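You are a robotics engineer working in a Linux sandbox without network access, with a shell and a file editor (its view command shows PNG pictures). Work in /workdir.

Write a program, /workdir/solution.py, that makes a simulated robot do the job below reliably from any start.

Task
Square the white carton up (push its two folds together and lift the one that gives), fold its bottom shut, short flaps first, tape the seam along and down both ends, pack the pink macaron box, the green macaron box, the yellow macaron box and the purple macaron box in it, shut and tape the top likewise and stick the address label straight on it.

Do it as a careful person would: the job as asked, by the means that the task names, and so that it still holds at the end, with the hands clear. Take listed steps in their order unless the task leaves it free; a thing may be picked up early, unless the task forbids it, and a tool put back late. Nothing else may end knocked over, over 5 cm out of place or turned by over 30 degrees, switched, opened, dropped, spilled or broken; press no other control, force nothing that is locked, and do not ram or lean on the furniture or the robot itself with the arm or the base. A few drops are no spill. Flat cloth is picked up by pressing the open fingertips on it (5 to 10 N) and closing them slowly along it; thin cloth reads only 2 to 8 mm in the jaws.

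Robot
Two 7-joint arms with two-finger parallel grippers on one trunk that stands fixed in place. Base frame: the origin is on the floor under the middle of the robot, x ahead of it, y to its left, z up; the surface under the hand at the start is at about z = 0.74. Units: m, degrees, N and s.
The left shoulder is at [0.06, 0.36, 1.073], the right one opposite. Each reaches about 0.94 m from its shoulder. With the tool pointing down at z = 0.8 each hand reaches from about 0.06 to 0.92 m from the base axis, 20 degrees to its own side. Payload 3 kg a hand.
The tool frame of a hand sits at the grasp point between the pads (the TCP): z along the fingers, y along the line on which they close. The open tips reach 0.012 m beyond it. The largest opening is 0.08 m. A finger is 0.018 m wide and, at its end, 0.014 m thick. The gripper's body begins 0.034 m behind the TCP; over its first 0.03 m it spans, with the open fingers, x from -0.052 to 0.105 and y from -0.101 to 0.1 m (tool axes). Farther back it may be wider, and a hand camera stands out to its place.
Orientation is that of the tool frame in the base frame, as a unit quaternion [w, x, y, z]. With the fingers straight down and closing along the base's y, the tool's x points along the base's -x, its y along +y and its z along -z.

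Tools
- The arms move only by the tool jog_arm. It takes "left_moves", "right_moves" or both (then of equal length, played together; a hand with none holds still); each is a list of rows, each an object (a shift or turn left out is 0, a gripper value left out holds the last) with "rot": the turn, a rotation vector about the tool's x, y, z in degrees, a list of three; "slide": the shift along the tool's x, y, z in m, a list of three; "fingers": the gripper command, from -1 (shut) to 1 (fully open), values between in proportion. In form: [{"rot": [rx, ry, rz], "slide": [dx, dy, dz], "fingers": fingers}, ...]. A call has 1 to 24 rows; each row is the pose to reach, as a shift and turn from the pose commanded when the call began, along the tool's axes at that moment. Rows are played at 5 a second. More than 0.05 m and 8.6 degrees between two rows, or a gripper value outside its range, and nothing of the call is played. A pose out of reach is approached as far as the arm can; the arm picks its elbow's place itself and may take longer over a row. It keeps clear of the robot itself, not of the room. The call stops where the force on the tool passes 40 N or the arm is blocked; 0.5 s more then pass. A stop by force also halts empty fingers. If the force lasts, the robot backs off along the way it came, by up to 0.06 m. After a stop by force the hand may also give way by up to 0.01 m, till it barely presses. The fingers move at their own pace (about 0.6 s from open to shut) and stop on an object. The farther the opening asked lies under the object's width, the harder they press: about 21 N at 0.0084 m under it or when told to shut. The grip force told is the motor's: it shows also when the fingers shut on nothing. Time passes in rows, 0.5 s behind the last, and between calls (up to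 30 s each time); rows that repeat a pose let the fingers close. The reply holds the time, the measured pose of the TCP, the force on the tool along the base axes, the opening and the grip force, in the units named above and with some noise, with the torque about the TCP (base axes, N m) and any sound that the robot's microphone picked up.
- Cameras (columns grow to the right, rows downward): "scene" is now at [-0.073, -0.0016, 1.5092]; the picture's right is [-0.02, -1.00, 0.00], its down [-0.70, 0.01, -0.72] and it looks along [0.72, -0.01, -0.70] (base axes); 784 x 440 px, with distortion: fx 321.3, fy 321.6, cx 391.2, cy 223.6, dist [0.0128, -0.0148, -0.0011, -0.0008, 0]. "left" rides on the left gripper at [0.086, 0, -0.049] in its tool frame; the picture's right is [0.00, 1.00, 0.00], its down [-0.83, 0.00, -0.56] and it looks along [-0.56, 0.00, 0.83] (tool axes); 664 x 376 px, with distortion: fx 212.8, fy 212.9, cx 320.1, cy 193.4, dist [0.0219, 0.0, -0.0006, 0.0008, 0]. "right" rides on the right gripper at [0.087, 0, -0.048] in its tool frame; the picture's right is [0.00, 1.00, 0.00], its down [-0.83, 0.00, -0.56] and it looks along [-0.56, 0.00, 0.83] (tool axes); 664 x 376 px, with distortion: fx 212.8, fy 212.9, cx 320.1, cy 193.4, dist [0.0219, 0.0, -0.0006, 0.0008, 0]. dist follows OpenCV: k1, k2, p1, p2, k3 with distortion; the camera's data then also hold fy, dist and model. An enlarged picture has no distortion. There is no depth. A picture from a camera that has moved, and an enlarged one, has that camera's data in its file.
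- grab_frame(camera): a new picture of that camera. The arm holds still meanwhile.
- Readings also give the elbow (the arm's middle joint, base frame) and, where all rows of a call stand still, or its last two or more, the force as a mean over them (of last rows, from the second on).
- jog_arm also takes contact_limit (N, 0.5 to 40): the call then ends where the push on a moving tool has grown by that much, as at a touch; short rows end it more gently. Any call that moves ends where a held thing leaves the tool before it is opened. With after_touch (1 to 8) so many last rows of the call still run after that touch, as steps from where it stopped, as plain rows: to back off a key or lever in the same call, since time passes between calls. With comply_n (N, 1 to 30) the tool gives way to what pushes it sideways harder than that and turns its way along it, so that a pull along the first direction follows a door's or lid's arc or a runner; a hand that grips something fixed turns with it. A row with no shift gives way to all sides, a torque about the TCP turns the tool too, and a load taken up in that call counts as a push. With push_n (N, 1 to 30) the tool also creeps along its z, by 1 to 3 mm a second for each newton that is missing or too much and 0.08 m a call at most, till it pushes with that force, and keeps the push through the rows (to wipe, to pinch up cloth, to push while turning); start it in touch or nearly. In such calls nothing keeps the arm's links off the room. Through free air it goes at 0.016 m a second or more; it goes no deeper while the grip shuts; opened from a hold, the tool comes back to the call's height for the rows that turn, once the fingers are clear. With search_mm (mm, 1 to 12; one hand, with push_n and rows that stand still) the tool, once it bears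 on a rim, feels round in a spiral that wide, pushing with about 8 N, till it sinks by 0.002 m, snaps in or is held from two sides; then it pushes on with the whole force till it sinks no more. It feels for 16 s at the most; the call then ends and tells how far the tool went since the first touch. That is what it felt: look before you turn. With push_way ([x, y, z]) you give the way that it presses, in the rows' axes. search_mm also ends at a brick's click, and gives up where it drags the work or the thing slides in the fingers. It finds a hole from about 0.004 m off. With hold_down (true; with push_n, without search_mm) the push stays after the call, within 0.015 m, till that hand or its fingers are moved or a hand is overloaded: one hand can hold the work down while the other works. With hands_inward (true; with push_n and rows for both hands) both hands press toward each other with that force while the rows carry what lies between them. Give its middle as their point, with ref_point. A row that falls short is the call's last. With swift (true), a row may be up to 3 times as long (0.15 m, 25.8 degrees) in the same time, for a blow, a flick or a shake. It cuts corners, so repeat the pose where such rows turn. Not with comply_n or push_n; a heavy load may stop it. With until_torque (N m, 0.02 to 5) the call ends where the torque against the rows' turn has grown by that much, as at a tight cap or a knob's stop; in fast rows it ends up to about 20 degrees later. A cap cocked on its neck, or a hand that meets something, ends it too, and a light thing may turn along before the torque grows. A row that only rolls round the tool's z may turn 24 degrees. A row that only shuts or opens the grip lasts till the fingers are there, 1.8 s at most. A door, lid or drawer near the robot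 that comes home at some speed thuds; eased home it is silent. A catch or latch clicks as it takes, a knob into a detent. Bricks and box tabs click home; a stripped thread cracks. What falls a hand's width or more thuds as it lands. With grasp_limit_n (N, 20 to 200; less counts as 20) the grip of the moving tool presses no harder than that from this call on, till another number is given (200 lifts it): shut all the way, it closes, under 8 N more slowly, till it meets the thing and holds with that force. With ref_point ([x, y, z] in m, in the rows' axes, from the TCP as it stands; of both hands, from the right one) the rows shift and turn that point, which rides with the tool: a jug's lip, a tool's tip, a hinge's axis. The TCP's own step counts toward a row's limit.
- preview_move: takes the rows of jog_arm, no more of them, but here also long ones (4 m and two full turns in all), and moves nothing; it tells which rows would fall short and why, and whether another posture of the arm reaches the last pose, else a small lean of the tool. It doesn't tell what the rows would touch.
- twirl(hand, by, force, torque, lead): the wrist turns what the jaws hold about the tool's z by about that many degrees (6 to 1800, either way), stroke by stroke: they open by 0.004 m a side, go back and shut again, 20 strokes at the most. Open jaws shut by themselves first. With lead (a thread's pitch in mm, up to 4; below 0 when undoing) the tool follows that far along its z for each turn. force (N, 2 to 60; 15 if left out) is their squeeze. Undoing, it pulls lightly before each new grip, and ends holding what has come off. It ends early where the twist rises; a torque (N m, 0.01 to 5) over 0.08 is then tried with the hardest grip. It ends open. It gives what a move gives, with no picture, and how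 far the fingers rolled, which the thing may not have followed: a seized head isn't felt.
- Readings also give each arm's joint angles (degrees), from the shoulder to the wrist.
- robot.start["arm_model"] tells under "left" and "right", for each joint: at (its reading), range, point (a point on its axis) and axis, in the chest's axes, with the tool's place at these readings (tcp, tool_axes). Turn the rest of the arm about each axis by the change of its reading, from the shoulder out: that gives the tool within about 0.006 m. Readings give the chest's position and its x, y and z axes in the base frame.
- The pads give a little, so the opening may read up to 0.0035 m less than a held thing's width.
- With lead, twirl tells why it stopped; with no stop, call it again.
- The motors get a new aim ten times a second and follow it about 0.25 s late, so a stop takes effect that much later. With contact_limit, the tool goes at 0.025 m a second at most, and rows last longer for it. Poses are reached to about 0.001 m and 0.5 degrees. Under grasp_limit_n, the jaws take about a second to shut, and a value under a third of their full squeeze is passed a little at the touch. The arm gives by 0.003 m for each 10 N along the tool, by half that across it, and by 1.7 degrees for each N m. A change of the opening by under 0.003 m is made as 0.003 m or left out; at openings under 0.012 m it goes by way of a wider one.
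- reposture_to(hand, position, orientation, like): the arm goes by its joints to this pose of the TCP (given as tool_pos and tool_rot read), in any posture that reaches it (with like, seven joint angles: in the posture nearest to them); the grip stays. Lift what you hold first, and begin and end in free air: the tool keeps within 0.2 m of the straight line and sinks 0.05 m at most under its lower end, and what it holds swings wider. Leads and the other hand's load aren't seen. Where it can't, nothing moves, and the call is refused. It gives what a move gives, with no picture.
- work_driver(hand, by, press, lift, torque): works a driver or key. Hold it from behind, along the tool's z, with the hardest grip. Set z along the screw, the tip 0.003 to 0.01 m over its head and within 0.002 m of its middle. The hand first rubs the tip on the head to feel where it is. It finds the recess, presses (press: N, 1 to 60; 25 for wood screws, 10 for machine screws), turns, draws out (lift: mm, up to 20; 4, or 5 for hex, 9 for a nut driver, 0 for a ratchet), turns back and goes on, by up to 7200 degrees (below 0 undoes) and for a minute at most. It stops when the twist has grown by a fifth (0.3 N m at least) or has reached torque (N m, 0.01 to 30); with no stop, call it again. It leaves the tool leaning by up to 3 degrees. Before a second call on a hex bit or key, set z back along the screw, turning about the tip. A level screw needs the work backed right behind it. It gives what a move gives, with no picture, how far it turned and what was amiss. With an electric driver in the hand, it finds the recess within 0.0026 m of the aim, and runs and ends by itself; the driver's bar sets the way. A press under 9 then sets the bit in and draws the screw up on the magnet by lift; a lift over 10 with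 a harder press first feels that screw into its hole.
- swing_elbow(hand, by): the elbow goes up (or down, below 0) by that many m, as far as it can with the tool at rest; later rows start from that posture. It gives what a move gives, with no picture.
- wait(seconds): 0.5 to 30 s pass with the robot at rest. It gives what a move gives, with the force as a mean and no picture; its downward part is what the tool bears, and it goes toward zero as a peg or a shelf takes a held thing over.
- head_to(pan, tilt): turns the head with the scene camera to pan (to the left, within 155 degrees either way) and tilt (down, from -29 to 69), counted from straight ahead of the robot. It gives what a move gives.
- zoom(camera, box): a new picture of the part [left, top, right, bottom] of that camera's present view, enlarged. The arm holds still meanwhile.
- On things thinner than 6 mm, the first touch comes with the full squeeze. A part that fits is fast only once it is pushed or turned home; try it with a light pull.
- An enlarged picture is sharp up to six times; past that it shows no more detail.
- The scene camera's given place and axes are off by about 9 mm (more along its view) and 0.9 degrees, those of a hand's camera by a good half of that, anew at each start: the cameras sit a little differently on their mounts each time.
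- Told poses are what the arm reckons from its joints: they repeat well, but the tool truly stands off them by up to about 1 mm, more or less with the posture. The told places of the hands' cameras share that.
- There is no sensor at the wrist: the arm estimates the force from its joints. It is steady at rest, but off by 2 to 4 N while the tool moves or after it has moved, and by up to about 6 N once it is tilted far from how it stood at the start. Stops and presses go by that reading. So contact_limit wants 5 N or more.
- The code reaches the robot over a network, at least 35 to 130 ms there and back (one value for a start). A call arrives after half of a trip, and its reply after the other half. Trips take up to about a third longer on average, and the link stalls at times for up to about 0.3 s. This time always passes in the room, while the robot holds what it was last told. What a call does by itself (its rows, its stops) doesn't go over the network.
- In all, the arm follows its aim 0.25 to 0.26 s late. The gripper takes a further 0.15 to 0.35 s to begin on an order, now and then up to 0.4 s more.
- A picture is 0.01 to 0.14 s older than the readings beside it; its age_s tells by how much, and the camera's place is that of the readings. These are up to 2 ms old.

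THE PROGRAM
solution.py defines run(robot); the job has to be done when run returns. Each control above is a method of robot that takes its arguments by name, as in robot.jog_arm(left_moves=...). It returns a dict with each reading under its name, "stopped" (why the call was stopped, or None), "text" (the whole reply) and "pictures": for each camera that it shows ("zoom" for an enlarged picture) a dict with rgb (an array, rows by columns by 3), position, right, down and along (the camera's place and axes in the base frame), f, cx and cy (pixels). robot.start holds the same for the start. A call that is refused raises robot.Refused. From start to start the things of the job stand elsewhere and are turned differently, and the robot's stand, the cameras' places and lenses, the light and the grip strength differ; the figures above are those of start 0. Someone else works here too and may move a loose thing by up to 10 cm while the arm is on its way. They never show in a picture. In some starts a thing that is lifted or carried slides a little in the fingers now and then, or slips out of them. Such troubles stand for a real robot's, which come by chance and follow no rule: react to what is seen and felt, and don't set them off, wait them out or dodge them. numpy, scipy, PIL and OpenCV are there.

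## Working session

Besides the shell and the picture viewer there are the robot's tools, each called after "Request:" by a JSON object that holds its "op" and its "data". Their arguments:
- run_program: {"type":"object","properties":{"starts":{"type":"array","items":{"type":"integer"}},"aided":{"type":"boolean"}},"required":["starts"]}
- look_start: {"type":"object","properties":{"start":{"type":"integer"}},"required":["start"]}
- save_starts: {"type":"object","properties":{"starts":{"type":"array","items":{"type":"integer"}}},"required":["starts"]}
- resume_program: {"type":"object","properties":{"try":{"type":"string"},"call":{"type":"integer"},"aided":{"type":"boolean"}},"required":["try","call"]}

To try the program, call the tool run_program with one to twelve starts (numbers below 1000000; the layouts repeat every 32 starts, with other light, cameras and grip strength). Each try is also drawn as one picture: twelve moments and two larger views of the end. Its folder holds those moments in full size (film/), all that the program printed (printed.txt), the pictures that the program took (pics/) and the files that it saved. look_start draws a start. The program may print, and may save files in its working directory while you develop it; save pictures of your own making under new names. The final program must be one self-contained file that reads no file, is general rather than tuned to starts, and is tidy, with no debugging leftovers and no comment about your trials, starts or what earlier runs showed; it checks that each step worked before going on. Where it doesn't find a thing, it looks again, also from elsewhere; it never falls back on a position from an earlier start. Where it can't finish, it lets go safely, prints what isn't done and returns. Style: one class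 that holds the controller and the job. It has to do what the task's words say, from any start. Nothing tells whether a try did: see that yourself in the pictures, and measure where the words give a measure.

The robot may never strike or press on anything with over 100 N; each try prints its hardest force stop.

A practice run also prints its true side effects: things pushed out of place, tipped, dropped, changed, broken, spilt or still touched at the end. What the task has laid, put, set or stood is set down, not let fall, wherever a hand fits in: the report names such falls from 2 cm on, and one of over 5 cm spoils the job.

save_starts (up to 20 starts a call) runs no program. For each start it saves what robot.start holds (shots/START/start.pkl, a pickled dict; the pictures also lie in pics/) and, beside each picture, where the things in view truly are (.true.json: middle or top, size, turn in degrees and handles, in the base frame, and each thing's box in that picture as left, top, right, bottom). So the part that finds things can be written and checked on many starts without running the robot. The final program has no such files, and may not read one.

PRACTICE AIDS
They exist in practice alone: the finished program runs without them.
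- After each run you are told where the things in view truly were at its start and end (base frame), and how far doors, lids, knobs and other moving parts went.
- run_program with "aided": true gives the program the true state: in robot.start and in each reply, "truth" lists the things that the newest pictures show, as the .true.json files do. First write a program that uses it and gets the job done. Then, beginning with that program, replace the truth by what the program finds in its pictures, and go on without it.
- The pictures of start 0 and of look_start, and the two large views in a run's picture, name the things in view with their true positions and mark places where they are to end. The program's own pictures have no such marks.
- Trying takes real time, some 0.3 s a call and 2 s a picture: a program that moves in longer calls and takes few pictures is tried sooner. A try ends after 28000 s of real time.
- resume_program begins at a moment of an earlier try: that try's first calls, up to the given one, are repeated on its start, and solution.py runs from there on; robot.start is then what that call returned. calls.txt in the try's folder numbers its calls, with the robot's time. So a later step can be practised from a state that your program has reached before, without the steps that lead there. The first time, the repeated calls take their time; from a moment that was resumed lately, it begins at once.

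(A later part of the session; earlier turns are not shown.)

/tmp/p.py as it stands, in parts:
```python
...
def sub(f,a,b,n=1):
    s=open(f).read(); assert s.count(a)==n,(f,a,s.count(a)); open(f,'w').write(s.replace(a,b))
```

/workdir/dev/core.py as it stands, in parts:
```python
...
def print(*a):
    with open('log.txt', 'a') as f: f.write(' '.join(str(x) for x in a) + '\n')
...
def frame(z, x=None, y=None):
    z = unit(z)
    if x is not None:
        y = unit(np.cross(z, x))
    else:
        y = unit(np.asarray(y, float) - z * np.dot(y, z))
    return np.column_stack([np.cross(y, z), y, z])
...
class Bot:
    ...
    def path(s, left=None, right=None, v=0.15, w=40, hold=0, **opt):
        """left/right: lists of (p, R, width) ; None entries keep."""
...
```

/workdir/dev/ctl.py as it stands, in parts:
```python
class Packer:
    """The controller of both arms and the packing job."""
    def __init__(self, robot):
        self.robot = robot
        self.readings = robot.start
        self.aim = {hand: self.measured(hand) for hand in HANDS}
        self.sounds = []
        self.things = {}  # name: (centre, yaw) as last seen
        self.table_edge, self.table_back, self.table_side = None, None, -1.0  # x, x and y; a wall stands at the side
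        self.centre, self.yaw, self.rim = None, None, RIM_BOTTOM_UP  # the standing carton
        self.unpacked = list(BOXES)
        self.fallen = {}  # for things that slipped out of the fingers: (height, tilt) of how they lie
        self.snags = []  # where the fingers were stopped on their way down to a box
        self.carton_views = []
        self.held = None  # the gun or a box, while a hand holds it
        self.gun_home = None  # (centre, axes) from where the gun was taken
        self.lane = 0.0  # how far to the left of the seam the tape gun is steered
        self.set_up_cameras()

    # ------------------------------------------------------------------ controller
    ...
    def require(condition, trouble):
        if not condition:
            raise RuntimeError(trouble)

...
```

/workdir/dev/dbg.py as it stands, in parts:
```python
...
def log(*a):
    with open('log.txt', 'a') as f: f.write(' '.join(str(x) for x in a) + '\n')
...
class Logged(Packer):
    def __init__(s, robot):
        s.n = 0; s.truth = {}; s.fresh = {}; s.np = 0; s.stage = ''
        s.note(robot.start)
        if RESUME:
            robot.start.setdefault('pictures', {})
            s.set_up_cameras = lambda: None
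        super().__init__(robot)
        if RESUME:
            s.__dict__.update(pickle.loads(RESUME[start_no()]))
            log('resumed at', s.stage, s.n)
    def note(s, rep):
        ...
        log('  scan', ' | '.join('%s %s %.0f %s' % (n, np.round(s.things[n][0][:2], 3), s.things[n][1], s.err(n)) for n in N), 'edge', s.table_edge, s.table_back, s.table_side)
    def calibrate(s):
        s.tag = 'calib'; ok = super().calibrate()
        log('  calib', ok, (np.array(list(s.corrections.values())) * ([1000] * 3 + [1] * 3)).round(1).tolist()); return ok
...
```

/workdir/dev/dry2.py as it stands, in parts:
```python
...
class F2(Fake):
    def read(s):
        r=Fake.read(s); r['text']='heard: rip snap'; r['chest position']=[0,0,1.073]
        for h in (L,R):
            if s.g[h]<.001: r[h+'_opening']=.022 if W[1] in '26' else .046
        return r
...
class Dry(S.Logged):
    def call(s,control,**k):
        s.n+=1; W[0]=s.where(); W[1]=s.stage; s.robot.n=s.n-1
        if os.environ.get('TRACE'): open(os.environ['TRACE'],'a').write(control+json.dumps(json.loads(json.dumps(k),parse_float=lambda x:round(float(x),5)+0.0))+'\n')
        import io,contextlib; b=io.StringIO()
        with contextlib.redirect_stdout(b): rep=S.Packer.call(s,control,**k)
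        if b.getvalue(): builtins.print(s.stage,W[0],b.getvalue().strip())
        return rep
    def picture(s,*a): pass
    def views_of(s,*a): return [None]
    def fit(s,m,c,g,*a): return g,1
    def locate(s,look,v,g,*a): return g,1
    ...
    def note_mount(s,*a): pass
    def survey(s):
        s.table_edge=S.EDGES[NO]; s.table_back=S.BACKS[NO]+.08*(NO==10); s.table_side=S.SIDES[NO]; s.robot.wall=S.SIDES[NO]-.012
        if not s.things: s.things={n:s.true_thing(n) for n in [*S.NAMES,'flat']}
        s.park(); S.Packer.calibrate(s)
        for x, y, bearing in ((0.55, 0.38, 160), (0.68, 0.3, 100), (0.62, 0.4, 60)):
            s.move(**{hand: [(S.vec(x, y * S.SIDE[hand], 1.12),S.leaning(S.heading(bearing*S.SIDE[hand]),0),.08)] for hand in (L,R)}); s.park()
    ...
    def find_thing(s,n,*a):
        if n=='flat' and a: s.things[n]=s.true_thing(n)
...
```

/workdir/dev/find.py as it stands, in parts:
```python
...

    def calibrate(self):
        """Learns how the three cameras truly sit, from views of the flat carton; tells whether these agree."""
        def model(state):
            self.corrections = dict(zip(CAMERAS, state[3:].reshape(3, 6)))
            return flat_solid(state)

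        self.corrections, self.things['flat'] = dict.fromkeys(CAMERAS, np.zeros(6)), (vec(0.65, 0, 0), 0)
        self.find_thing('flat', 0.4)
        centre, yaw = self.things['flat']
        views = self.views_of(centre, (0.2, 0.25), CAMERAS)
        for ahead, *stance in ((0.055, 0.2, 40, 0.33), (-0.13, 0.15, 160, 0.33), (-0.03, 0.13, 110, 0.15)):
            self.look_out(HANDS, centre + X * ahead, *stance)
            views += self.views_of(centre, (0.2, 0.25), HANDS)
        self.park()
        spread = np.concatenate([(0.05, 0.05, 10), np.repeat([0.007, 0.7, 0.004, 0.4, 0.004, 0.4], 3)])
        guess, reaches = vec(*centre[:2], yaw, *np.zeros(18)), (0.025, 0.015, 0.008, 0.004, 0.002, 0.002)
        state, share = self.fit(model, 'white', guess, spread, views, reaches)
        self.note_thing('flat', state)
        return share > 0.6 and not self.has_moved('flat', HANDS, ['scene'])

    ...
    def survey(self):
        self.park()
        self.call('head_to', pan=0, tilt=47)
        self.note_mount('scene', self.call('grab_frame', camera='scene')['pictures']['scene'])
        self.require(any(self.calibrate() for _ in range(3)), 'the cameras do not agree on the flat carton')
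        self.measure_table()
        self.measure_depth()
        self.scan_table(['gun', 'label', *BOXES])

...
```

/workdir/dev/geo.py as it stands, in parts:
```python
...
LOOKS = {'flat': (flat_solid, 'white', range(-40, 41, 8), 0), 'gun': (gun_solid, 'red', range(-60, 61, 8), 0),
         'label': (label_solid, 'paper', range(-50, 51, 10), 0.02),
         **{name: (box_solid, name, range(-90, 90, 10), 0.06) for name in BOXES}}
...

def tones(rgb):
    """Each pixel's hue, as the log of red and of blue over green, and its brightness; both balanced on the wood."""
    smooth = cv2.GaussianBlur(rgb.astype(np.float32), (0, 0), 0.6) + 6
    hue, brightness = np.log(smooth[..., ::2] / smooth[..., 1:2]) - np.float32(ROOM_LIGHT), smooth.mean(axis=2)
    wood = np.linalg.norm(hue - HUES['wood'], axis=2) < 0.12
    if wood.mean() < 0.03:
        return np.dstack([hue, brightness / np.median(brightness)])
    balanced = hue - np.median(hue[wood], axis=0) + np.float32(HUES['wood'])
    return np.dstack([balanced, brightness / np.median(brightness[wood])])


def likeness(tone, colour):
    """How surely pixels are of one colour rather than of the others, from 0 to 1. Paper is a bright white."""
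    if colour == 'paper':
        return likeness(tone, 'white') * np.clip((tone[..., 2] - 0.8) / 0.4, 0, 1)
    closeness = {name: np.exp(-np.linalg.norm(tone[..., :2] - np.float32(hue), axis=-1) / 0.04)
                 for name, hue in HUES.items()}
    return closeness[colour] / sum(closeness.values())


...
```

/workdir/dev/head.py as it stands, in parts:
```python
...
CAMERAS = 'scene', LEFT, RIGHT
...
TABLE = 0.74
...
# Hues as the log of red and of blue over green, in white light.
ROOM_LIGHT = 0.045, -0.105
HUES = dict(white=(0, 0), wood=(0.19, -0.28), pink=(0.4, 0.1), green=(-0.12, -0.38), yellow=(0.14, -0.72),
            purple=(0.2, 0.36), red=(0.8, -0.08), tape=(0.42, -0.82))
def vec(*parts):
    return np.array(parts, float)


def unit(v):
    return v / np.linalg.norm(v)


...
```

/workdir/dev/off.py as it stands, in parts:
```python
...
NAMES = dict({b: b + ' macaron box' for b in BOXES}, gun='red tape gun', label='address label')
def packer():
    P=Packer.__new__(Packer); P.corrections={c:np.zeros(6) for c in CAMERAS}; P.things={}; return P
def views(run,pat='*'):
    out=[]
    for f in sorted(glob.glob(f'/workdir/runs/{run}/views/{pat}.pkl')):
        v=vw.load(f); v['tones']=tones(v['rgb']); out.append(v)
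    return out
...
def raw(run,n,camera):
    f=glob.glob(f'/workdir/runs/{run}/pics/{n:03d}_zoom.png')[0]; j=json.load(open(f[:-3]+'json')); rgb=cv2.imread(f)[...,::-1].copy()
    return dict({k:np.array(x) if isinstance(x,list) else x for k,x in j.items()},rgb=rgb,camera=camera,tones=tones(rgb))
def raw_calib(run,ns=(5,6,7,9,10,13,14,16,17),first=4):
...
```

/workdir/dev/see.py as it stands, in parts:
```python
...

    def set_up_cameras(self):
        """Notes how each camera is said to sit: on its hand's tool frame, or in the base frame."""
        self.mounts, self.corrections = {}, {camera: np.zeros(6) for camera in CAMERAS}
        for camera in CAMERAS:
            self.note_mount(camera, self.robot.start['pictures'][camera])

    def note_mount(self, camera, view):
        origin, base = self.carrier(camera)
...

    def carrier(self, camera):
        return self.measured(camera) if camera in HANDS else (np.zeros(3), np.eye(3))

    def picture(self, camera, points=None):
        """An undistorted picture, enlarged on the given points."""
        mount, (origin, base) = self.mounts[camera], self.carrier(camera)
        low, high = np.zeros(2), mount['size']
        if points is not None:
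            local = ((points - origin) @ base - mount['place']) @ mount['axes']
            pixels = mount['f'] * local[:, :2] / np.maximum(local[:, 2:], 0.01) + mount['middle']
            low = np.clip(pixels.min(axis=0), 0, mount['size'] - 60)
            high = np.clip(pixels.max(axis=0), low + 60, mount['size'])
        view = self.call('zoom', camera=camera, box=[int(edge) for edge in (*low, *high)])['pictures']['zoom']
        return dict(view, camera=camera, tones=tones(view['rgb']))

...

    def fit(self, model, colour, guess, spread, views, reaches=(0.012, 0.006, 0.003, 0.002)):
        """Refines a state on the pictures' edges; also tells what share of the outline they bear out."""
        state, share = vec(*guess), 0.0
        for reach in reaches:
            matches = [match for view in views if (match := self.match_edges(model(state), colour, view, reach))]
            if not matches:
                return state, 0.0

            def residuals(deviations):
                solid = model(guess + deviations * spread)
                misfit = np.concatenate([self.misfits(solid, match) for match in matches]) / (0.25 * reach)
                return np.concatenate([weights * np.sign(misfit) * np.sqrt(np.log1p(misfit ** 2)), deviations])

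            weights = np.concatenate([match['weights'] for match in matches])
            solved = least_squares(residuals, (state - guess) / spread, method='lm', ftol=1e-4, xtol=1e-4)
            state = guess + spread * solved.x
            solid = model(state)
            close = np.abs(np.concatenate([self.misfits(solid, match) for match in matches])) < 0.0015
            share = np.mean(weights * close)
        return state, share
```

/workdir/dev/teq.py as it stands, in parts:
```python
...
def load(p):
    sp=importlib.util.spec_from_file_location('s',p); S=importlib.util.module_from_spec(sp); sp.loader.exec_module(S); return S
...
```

```bash
cd /workdir/dev; mkdir -p bak48; cp head.py geo.py ctl.py see.py find.py job.py dbg.py bak48/; python3 - <<'E'
import sys; sys.path.insert(0,'/tmp')
from p import sub
sub('head.py',"ROOM_LIGHT = 0.045, -0.105\n","")
s=open('geo.py').read(); a=s.index('def tones(rgb):'); b=s.index('def likeness(')
open('geo.py','w').write(s[:a]+'''def hue_and_brightness(rgb):
    smooth = cv2.GaussianBlur(rgb.astype(np.float32), (0, 0), 0.6) + 6
    return np.log(smooth[..., ::2] / smooth[..., 1:2]), smooth.mean(axis=2)


def colour_cast(rgb):
    """The hue that white has in a picture that shows much of both white and wood."""
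    step, hues = 0.01, hue_and_brightness(rgb)[0].reshape(-1, 2)
    edges = np.arange(-0.8, 0.8, step)
    whites = cv2.GaussianBlur(np.histogram2d(*hues.T, bins=[edges, edges])[0], (0, 0), 2)
    woods = np.roll(whites, [round(-part / step) for part in HUES['wood']], (0, 1))
    return edges[list(np.unravel_index((whites * woods).argmax(), whites.shape))] + step / 2


def tones(rgb, cast):
    """Each pixel's hue and brightness, freed of the camera's cast and balanced on the wood in view."""
    hue, brightness = hue_and_brightness(rgb)
    hue -= np.float32(cast)
    wood = np.linalg.norm(hue - HUES['wood'], axis=2) < 0.12
    if wood.mean() < 0.03:
        return np.dstack([hue, brightness / np.median(brightness)])
    balanced = hue - np.median(hue[wood], axis=0) + np.float32(HUES['wood'])
    return np.dstack([balanced, brightness / np.median(brightness[wood])])


'''+s[b:])
s=open('see.py').read(); a=s.index('    def set_up_cameras'); b=s.index('    def carrier(')
open('see.py','w').write(s[:a]+'''    def note_camera(self, camera):
        """Notes a camera's lens and cast, and how it is said to sit: on its hand's tool frame, or in the base frame."""
        view = self.call('grab_frame', camera=camera)['pictures'][camera]
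        (origin, base), axes = self.carrier(camera), np.column_stack([view['right'], view['down'], view['along']])
        self.mounts[camera] = dict(place=base.T @ (view['position'] - origin), axes=base.T @ axes, f=view['f'],
                                   middle=vec(view['cx'], view['cy']), size=vec(*view['rgb'].shape[1::-1]),
                                   cast=colour_cast(view['rgb']))

'''+s[b:])
sub('see.py',"tones=tones(view['rgb']))","tones=tones(view['rgb'], mount['cast']))")
sub('ctl.py',"        self.set_up_cameras()\n","        self.mounts, self.corrections = {}, {}  # for each camera: what is said of it, and how it truly sits from there\n")
sub('find.py',"""        self.note_mount('scene', self.call('grab_frame', camera='scene')['pictures']['scene'])
        self.require(any(self.calibrate() for _ in range(3)), 'the cameras do not agree on the flat carton')
""","""        for camera in CAMERAS:
            self.note_camera(camera)
        self.require(any(map(self.calibrate, (0.25, 0.5, 1))), 'the cameras do not agree on the flat carton')
""")
sub('find.py','''    def calibrate(self):
        """Learns how the three cameras truly sit, from views of the flat carton; tells whether these agree."""
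''','''    def calibrate(self, least):
        """Learns how the three cameras truly sit, from views of the flat carton; tells whether these agree.

        The hands' cameras err least, so the fit begins with the head's camera swung to see the carton where they do.
        """
''')
sub('find.py',"""        self.find_thing('flat', 0.4)
        centre, yaw = self.things['flat']
""","""        self.find_thing('flat', least)
        centre = self.things['flat'][0]
""")
sub('find.py',"""        spread = np.concatenate([(0.05, 0.05, 10), np.repeat([0.007, 0.7, 0.004, 0.4, 0.004, 0.4], 3)])
        guess, reaches = vec(*centre[:2], yaw, *np.zeros(18)), (0.025, 0.015, 0.008, 0.004, 0.002, 0.002)
        state, share = self.fit(model, 'white', guess, spread, views, reaches)
""","""        by_head, by_hands = (self.locate(LOOKS['flat'], some, centre, (0.1, 0.1))[0] for some in (views[:1], views[1:]))
        eye, axes = self.eye(views[0])
        swing = np.degrees(np.cross(*(unit(vec(*state[:2], TABLE) - eye) @ axes for state in (by_head, by_hands))))
        spread = np.concatenate([(0.05, 0.05, 10), np.repeat([0.007, 0.7, 0.004, 0.4, 0.004, 0.4], 3)])
        state, share = self.fit(model, 'white', vec(*by_hands, *np.zeros(18)), spread, views,
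                                (0.025, 0.015, 0.008, 0.004, 0.002, 0.002), vec(0, 0, 0, 0, 0, 0, *swing, *np.zeros(12)))
""")
sub('see.py',"""reaches=(0.012, 0.006, 0.003, 0.002)):
        \"\"\"Refines a state on the pictures' edges; also tells what share of the outline they bear out.\"\"\"
        state, share = vec(*guess), 0.0""","""reaches, head_start=0.0):
        \"\"\"Refines a state on the pictures' edges; also tells what share of the outline they bear out.\"\"\"
        state, share = guess + head_start, 0.0""")
# harness
sub('off.py',"v=vw.load(f); v['tones']=tones(v['rgb']); out.append(v)","v=vw.load(f); v['tones']=tones(v['rgb'],cast_of(run,v['camera'])); out.append(v)")
sub('off.py',"camera=camera,tones=tones(rgb))","camera=camera,tones=tones(rgb,cast_of(run,camera)))")
sub('off.py',"def packer():","import functools\n@functools.cache\ndef cast_of(run,camera): return colour_cast(cv2.imread(glob.glob(f'/workdir/runs/{run}/pics/'+{'scene':'003_scene','left':'006_zoom','right':'007_zoom'}[camera]+'.png')[0])[...,::-1])\ndef packer():")
sub('dbg.py',"            s.set_up_cameras = lambda: None\n","")
sub('dbg.py',"def calibrate(s):\n        s.tag = 'calib'; ok = super().calibrate()","def calibrate(s, least):\n        s.tag = 'calib'; ok = super().calibrate(least); log('  casts', [m['cast'].round(2).tolist() for m in s.mounts.values()])")
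sub('dbg.py',"            log('resumed at'","            for c, m in s.mounts.items(): m.setdefault('cast', vec(.03, -.07))\n            log('resumed at'")
sub('dry2.py',"S.Packer.calibrate(s)","S.Packer.calibrate(s,.3)")
sub('dry2.py',"    def views_of(s,*a): return [None]","    def views_of(s,*a): return [None]\n    def eye(s,v): return np.zeros(3),np.eye(3)")
E
cat > t49.py <<'E'
exec(open('off.py').read())
R=sorted(x.split('/')[-1] for x in glob.glob('/workdir/runs/048_start*')+glob.glob('/workdir/runs/041_start*'))
for r in R[int(sys.argv[1])::2]:
    P=packer(); P.fallen={}
    ns=sorted(int(os.path.basename(f)[:3]) for f in glob.glob(f'/workdir/runs/{r}/pics/0[01]*_zoom.png'))
    if ns[:10]!=[4,5,6,7,9,10,13,14,16,17]: print(r,'other order',ns[:10]); continue
    q=[[raw(r,4,'scene')],[raw(r,5,'scene'),raw(r,6,'left'),raw(r,7,'right')]]+[[raw(r,n,'left'),raw(r,n+1,'right')] for n in (9,13,16)]
    P.views_of=lambda *a: q.pop(0); P.look_out=P.park=lambda *a: None; P.has_moved=lambda *a: False
    sh=[]; f0=P.fit
    def fit(*a): x=f0(*a); sh.append(x[1]); return x
    P.fit=fit; t=time.time(); ok=P.calibrate(.25)
    print(r,ok,np.array(sh),np.round(P.things['flat'][0][:2]*1000),'%.1f'%P.things['flat'][1],(P.corrections['scene']*([1000]*3+[1]*3)).round(1).tolist(),'%.1fs'%(time.time()-t),[cast_of(r,c).round(2).tolist() for c in CAMERAS])
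E
python3 t49.py 0 > /tmp/a.txt & python3 t49.py 1 > /tmp/b.txt; wait; cat /tmp/a.txt /tmp/b.txt | sort
```

```text
041_start16 other order [6, 7, 8, 9, 11, 12, 15, 16, 18, 19]
041_start17 True [0.52 0.52 0.35 0.9 ] [702. 147.] 12.4 [4.8, -0.7, -9.0, 0.2, -0.1, -0.4] 5.0s [[0.01, -0.02], [0.02, -0.03], [-0.02, 0.01]]
041_start18 True [0.61 0.6  0.28 0.9 ] [622.  55.] -12.6 [12.4, 1.9, -1.8, 0.7, -0.6, -0.6] 5.2s [[0.02, -0.08], [0.01, -0.08], [0.01, -0.06]]
041_start19 True [0.78 0.76 0.47 0.9 ] [711. -27.] 4.8 [4.7, 6.2, 0.5, 0.3, -1.3, 0.2] 5.4s [[-0.01, -0.1], [0.06, -0.11], [-0.0, -0.08]]
041_start20 True [0.65 0.63 0.34 0.92] [522. -26.] 14.1 [-7.5, -1.1, 5.2, -0.1, 0.1, -0.0] 5.0s [[0.06, -0.1], [0.05, -0.08], [0.05, -0.08]]
041_start21 True [0.5  0.48 0.41 0.92] [627. 115.] -3.2 [1.3, 4.0, 6.5, -0.2, 0.5, -0.4] 5.3s [[0.04, -0.05], [-0.03, -0.02], [-0.04, -0.01]]
041_start22 True [0.98 0.99 0.35 0.94] [645. 101.] -0.3 [-10.1, 3.3, -9.6, -0.1, 0.7, 0.3] 5.4s [[0.04, -0.09], [0.03, -0.08], [-0.0, -0.07]]
041_start23 True [0.49 0.49 0.28 0.92] [645.  50.] 0.1 [-3.1, -0.4, -1.9, -1.0, 0.5, -0.6] 5.4s [[0.01, -0.11], [-0.03, -0.07], [0.03, -0.09]]
041_start24 True [0.5  0.49 0.51 0.92] [671. -26.] -23.5 [5.1, 8.2, -0.9, -0.3, -0.2, 0.1] 5.2s [[0.02, -0.03], [-0.02, -0.03], [-0.01, -0.03]]
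041_start25 True [0.69 0.77 0.46 0.85] [637. -33.] -5.7 [-9.5, 1.0, -18.1, -0.2, -0.1, 0.4] 5.6s [[0.03, -0.07], [0.02, -0.05], [0.01, -0.03]]
048_start224 True [0.76 0.76 0.49 0.83] [643.  44.] 18.3 [-9.4, -8.0, 15.5, 0.1, 0.6, 0.3] 5.4s [[0.07, -0.13], [0.05, -0.11], [0.03, -0.09]]
048_start225 True [0.49 0.49 0.39 0.9 ] [602. 124.] 4.0 [4.6, 3.6, 2.6, -0.9, -0.5, 0.4] 5.4s [[0.05, -0.07], [0.07, -0.08], [0.07, -0.09]]
048_start226 True [0.82 0.85 0.3  0.93] [606.  60.] 13.0 [5.1, -1.1, -15.5, -0.7, 0.2, -0.0] 5.6s [[-0.01, -0.05], [-0.02, -0.02], [-0.03, -0.01]]
048_start228 other order [6, 7, 8, 9, 11, 12, 15, 16, 18, 19]
048_start236 True [0.82 0.8  0.39 0.9 ] [636.  32.] -1.9 [5.7, 3.7, -17.8, -0.3, -0.3, -1.0] 4.8s [[0.04, -0.11], [0.05, -0.11], [0.02, -0.09]]
048_start240 other order [6, 7, 8, 9, 11, 12, 15, 16, 18, 19]
048_start244 True [0.96 0.96 0.39 0.9 ] [521. -26.] 15.2 [16.2, 0.4, 9.8, 0.3, -0.7, -1.2] 5.0s [[0.05, -0.09], [0.1, -0.12], [0.04, -0.09]]
048_start250 True [0.67 0.7  0.31 0.92] [724.  55.] -6.1 [-3.9, -5.2, -1.6, -0.6, 0.2, 0.6] 4.8s [[-0.0, -0.05], [0.02, -0.06], [0.01, -0.04]]
048_start251 True [0.89 0.87 0.26 0.9 ] [587. -23.] 8.1 [-6.5, 2.5, -6.5, 0.1, 0.0, -0.2] 5.4s [[0.07, -0.08], [0.06, -0.09], [0.07, -0.05]]
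048_start252 True [0.43 0.44 0.26 0.93] [696.  50.] -0.1 [9.0, -3.3, -2.4, -0.8, 1.0, -0.7] 5.1s [[-0.06, 0.05], [0.01, -0.01], [-0.0, 0.01]]
048_start254 True [0.68 0.66 0.38 0.88] [617.  96.] 6.3 [1.7, -6.4, -10.2, -0.2, -0.5, -0.6] 5.3s [[0.06, -0.07], [-0.0, -0.03], [0.02, -0.03]]
048_start255 True [0.46 0.45 0.32 0.92] [687. -22.] 4.3 [8.8, -7.2, -13.5, 1.1, -0.1, -0.8] 5.4s [[0.07, -0.12], [0.05, -0.11], [0.01, -0.09]]
```

```bash
cd /workdir/dev; ls -la; wc -l head.py geo.py ctl.py see.py find.py job.py
```

```text
total 908
drwxr-xr-x 4 agent agent  4096 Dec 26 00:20 .
drwxr-xr-x 8 agent agent  4096 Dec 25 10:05 ..
drwxr-xr-x 2 agent agent  4096 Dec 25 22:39 bak46
drwxr-xr-x 2 agent agent  4096 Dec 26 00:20 bak48
-rw-r--r-- 1 agent agent  9475 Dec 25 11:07 core.py
-rw-r--r-- 1 agent agent  8085 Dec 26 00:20 ctl.py
-rw-r--r-- 1 agent agent 10092 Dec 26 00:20 dbg.py
-rw-r--r-- 1 agent agent  5119 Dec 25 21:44 dry.py
-rw-r--r-- 1 agent agent  3766 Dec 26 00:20 dry2.py
-rw-r--r-- 1 agent agent  1333 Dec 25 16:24 dry3.py
-rw-r--r-- 1 agent agent  1060 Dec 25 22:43 dry4.py
-rwxr-xr-x 1 agent agent   255 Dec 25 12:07 dryall.sh
-rw-r--r-- 1 agent agent  1204 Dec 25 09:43 e1.py
-rw-r--r-- 1 agent agent  2175 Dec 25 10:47 e10.py
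-rw-r--r-- 1 agent agent  2392 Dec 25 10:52 e11.py
-rw-r--r-- 1 agent agent  1860 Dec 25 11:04 e12.py
-rw-r--r-- 1 agent agent  1710 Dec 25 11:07 e13.py
-rw-r--r-- 1 agent agent  1634 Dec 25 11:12 e14.py
-rw-r--r-- 1 agent agent  1570 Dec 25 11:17 e15.py
-rw-r--r-- 1 agent agent  2509 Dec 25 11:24 e16.py
-rw-r--r-- 1 agent agent  1271 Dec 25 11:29 e17.py
-rw-r--r-- 1 agent agent  1291 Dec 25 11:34 e18.py
-rw-r--r-- 1 agent agent  1190 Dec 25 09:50 e2.py
-rw-r--r-- 1 agent agent   572 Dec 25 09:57 e3.py
-rw-r--r-- 1 agent agent   918 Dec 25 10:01 e4.py
-rw-r--r-- 1 agent agent  2454 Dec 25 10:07 e5.py
-rw-r--r-- 1 agent agent  4401 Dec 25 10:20 e6.py
-rw-r--r-- 1 agent agent  3097 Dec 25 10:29 e7.py
-rw-r--r-- 1 agent agent   144 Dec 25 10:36 e8.py
-rw-r--r-- 1 agent agent  2149 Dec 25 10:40 e9.py
-rwxr-xr-x 1 agent agent   730 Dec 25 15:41 el.py
-rw-r--r-- 1 agent agent   512 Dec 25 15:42 elmax.py
-rw-r--r-- 1 agent agent 15527 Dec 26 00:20 find.py
-rw-r--r-- 1 agent agent 11706 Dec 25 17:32 find_036.bak
-rw-r--r-- 1 agent agent 12114 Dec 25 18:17 find_039.bak
-rw-r--r-- 1 agent agent 13746 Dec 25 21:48 find_045.bak
-rw-r--r-- 1 agent agent  8146 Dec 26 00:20 geo.py
-rwxr-xr-x 1 agent agent   318 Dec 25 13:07 gl.sh
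-rw-r--r-- 1 agent agent  4464 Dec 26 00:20 head.py
-rw-r--r-- 1 agent agent  3054 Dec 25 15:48 ik.py
-rw-r--r-- 1 agent agent 51045 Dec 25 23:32 job.py
-rw-r--r-- 1 agent agent 34944 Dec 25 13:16 job_027.bak
-rw-r--r-- 1 agent agent 35169 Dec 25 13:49 job_028.bak
-rw-r--r-- 1 agent agent 36744 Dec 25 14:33 job_029.bak
-rw-r--r-- 1 agent agent 37281 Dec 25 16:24 job_033.bak
-rw-r--r-- 1 agent agent 40606 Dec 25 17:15 job_036.bak
-rw-r--r-- 1 agent agent 43205 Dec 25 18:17 job_039.bak
-rw-r--r-- 1 agent agent 44132 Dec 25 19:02 job_040.bak
-rw-r--r-- 1 agent agent 45078 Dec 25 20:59 job_043.bak
-rw-r--r-- 1 agent agent  1033 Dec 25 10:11 lay.py
-rw-r--r-- 1 agent agent   293 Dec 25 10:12 ld.py
-rw-r--r-- 1 agent agent  1360 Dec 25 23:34 lint.py
-rwxr-xr-x 1 agent agent   859 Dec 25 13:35 mk.py
-rwxr-xr-x 1 agent agent   138 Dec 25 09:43 mk.sh
-rwxr-xr-x 1 agent agent   923 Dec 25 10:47 mont.py
-rw-r--r-- 1 agent agent  4168 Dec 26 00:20 off.py
-rwxr-xr-x 1 agent agent   219 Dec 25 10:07 pr.sh
-rwxr-xr-x 1 agent agent   424 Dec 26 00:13 pv.py
-rw-r--r-- 1 agent agent  7445 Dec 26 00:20 see.py
-rw-r--r-- 1 agent agent  1535 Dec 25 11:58 see0.py
-rw-r--r-- 1 agent agent  1236 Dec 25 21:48 shares.py
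-rw-r--r-- 1 agent agent   857 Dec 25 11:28 t1.py
-rw-r--r-- 1 agent agent  1443 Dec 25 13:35 t10.py
-rw-r--r-- 1 agent agent   720 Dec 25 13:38 t11.py
-rw-r--r-- 1 agent agent   621 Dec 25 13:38 t12.py
-rw-r--r-- 1 agent agent   805 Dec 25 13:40 t13.py
-rw-r--r-- 1 agent agent   502 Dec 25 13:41 t14.py
-rw-r--r-- 1 agent agent   916 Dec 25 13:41 t15.py
-rw-r--r-- 1 agent agent   727 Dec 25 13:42 t16.py
-rw-r--r-- 1 agent agent   501 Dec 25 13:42 t17.py
-rw-r--r-- 1 agent agent  1458 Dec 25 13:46 t18.py
-rw-r--r-- 1 agent agent   532 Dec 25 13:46 t19.py
-rw-r--r-- 1 agent agent  2574 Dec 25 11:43 t2.py
-rw-r--r-- 1 agent agent  2031 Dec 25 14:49 t20.py
-rw-r--r-- 1 agent agent   862 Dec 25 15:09 t21.py
-rw-r--r-- 1 agent agent  1198 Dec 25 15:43 t22.py
-rw-r--r-- 1 agent agent   869 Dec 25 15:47 t23.py
-rw-r--r-- 1 agent agent   271 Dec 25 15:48 t24.py
-rw-r--r-- 1 agent agent  1932 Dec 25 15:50 t25.py
-rw-r--r-- 1 agent agent   976 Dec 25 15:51 t26.py
-rw-r--r-- 1 agent agent   637 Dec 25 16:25 t27.py
-rw-r--r-- 1 agent agent   327 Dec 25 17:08 t28.py
-rw-r--r-- 1 agent agent   677 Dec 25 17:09 t29.py
-rw-r--r-- 1 agent agent   798 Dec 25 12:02 t3.py
-rw-r--r-- 1 agent agent   807 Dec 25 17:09 t30.py
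-rw-r--r-- 1 agent agent   701 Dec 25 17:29 t31.py
-rw-r--r-- 1 agent agent   323 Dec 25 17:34 t32.py
-rw-r--r-- 1 agent agent   961 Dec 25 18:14 t33.py
-rw-r--r-- 1 agent agent   851 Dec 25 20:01 t34.py
-rw-r--r-- 1 agent agent   429 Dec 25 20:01 t35.py
-rw-r--r-- 1 agent agent   718 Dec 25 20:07 t36.py
-rw-r--r-- 1 agent agent   857 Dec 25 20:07 t37.py
-rw-r--r-- 1 agent agent   505 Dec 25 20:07 t38.py
-rw-r--r-- 1 agent agent   870 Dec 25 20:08 t39.py
-rw-r--r-- 1 agent agent   782 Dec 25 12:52 t4.py
-rw-r--r-- 1 agent agent   333 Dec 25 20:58 t40.py
-rw-r--r-- 1 agent agent   841 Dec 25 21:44 t41.py
-rw-r--r-- 1 agent agent  1216 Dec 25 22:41 t42.py
-rw-r--r-- 1 agent agent   846 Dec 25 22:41 t43.py
-rw-r--r-- 1 agent agent   813 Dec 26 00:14 t44.py
-rw-r--r-- 1 agent agent   973 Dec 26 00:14 t45.py
-rw-r--r-- 1 agent agent  1450 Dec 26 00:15 t46.py
-rw-r--r-- 1 agent agent   994 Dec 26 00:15 t47.py
-rw-r--r-- 1 agent agent  1081 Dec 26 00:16 t48.py
-rw-r--r-- 1 agent agent   981 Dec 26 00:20 t49.py
-rw-r--r-- 1 agent agent  1203 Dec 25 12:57 t5.py
-rw-r--r-- 1 agent agent  1625 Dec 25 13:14 t6.py
-rw-r--r-- 1 agent agent  1139 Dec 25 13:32 t7.py
-rw-r--r-- 1 agent agent  1931 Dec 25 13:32 t8.py
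-rw-r--r-- 1 agent agent  1022 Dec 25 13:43 t9.py
-rw-r--r-- 1 agent agent  1369 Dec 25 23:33 teq.py
-rwxr-xr-x 1 agent agent   391 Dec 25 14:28 tl.sh
-rwxr-xr-x 1 agent agent  1111 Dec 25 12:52 vw.py
-rw-r--r-- 1 agent agent   204 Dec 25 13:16 x1.py
-rw-r--r-- 1 agent agent  1320 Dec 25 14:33 x2.py
-rw-r--r-- 1 agent agent   645 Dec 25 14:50 x3.py
-rw-r--r-- 1 agent agent   415 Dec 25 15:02 x4.py
-rw-r--r-- 1 agent agent   775 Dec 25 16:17 x5.py
-rw-r--r-- 1 agent agent  1606 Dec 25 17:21 x6.py
-rw-r--r-- 1 agent agent  1777 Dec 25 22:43 x7.py
-rw-r--r-- 1 agent agent   305 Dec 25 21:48 x8.py
  116 head.py
  156 geo.py
  156 ctl.py
  121 see.py
  278 find.py
  909 job.py
 1736 total
```

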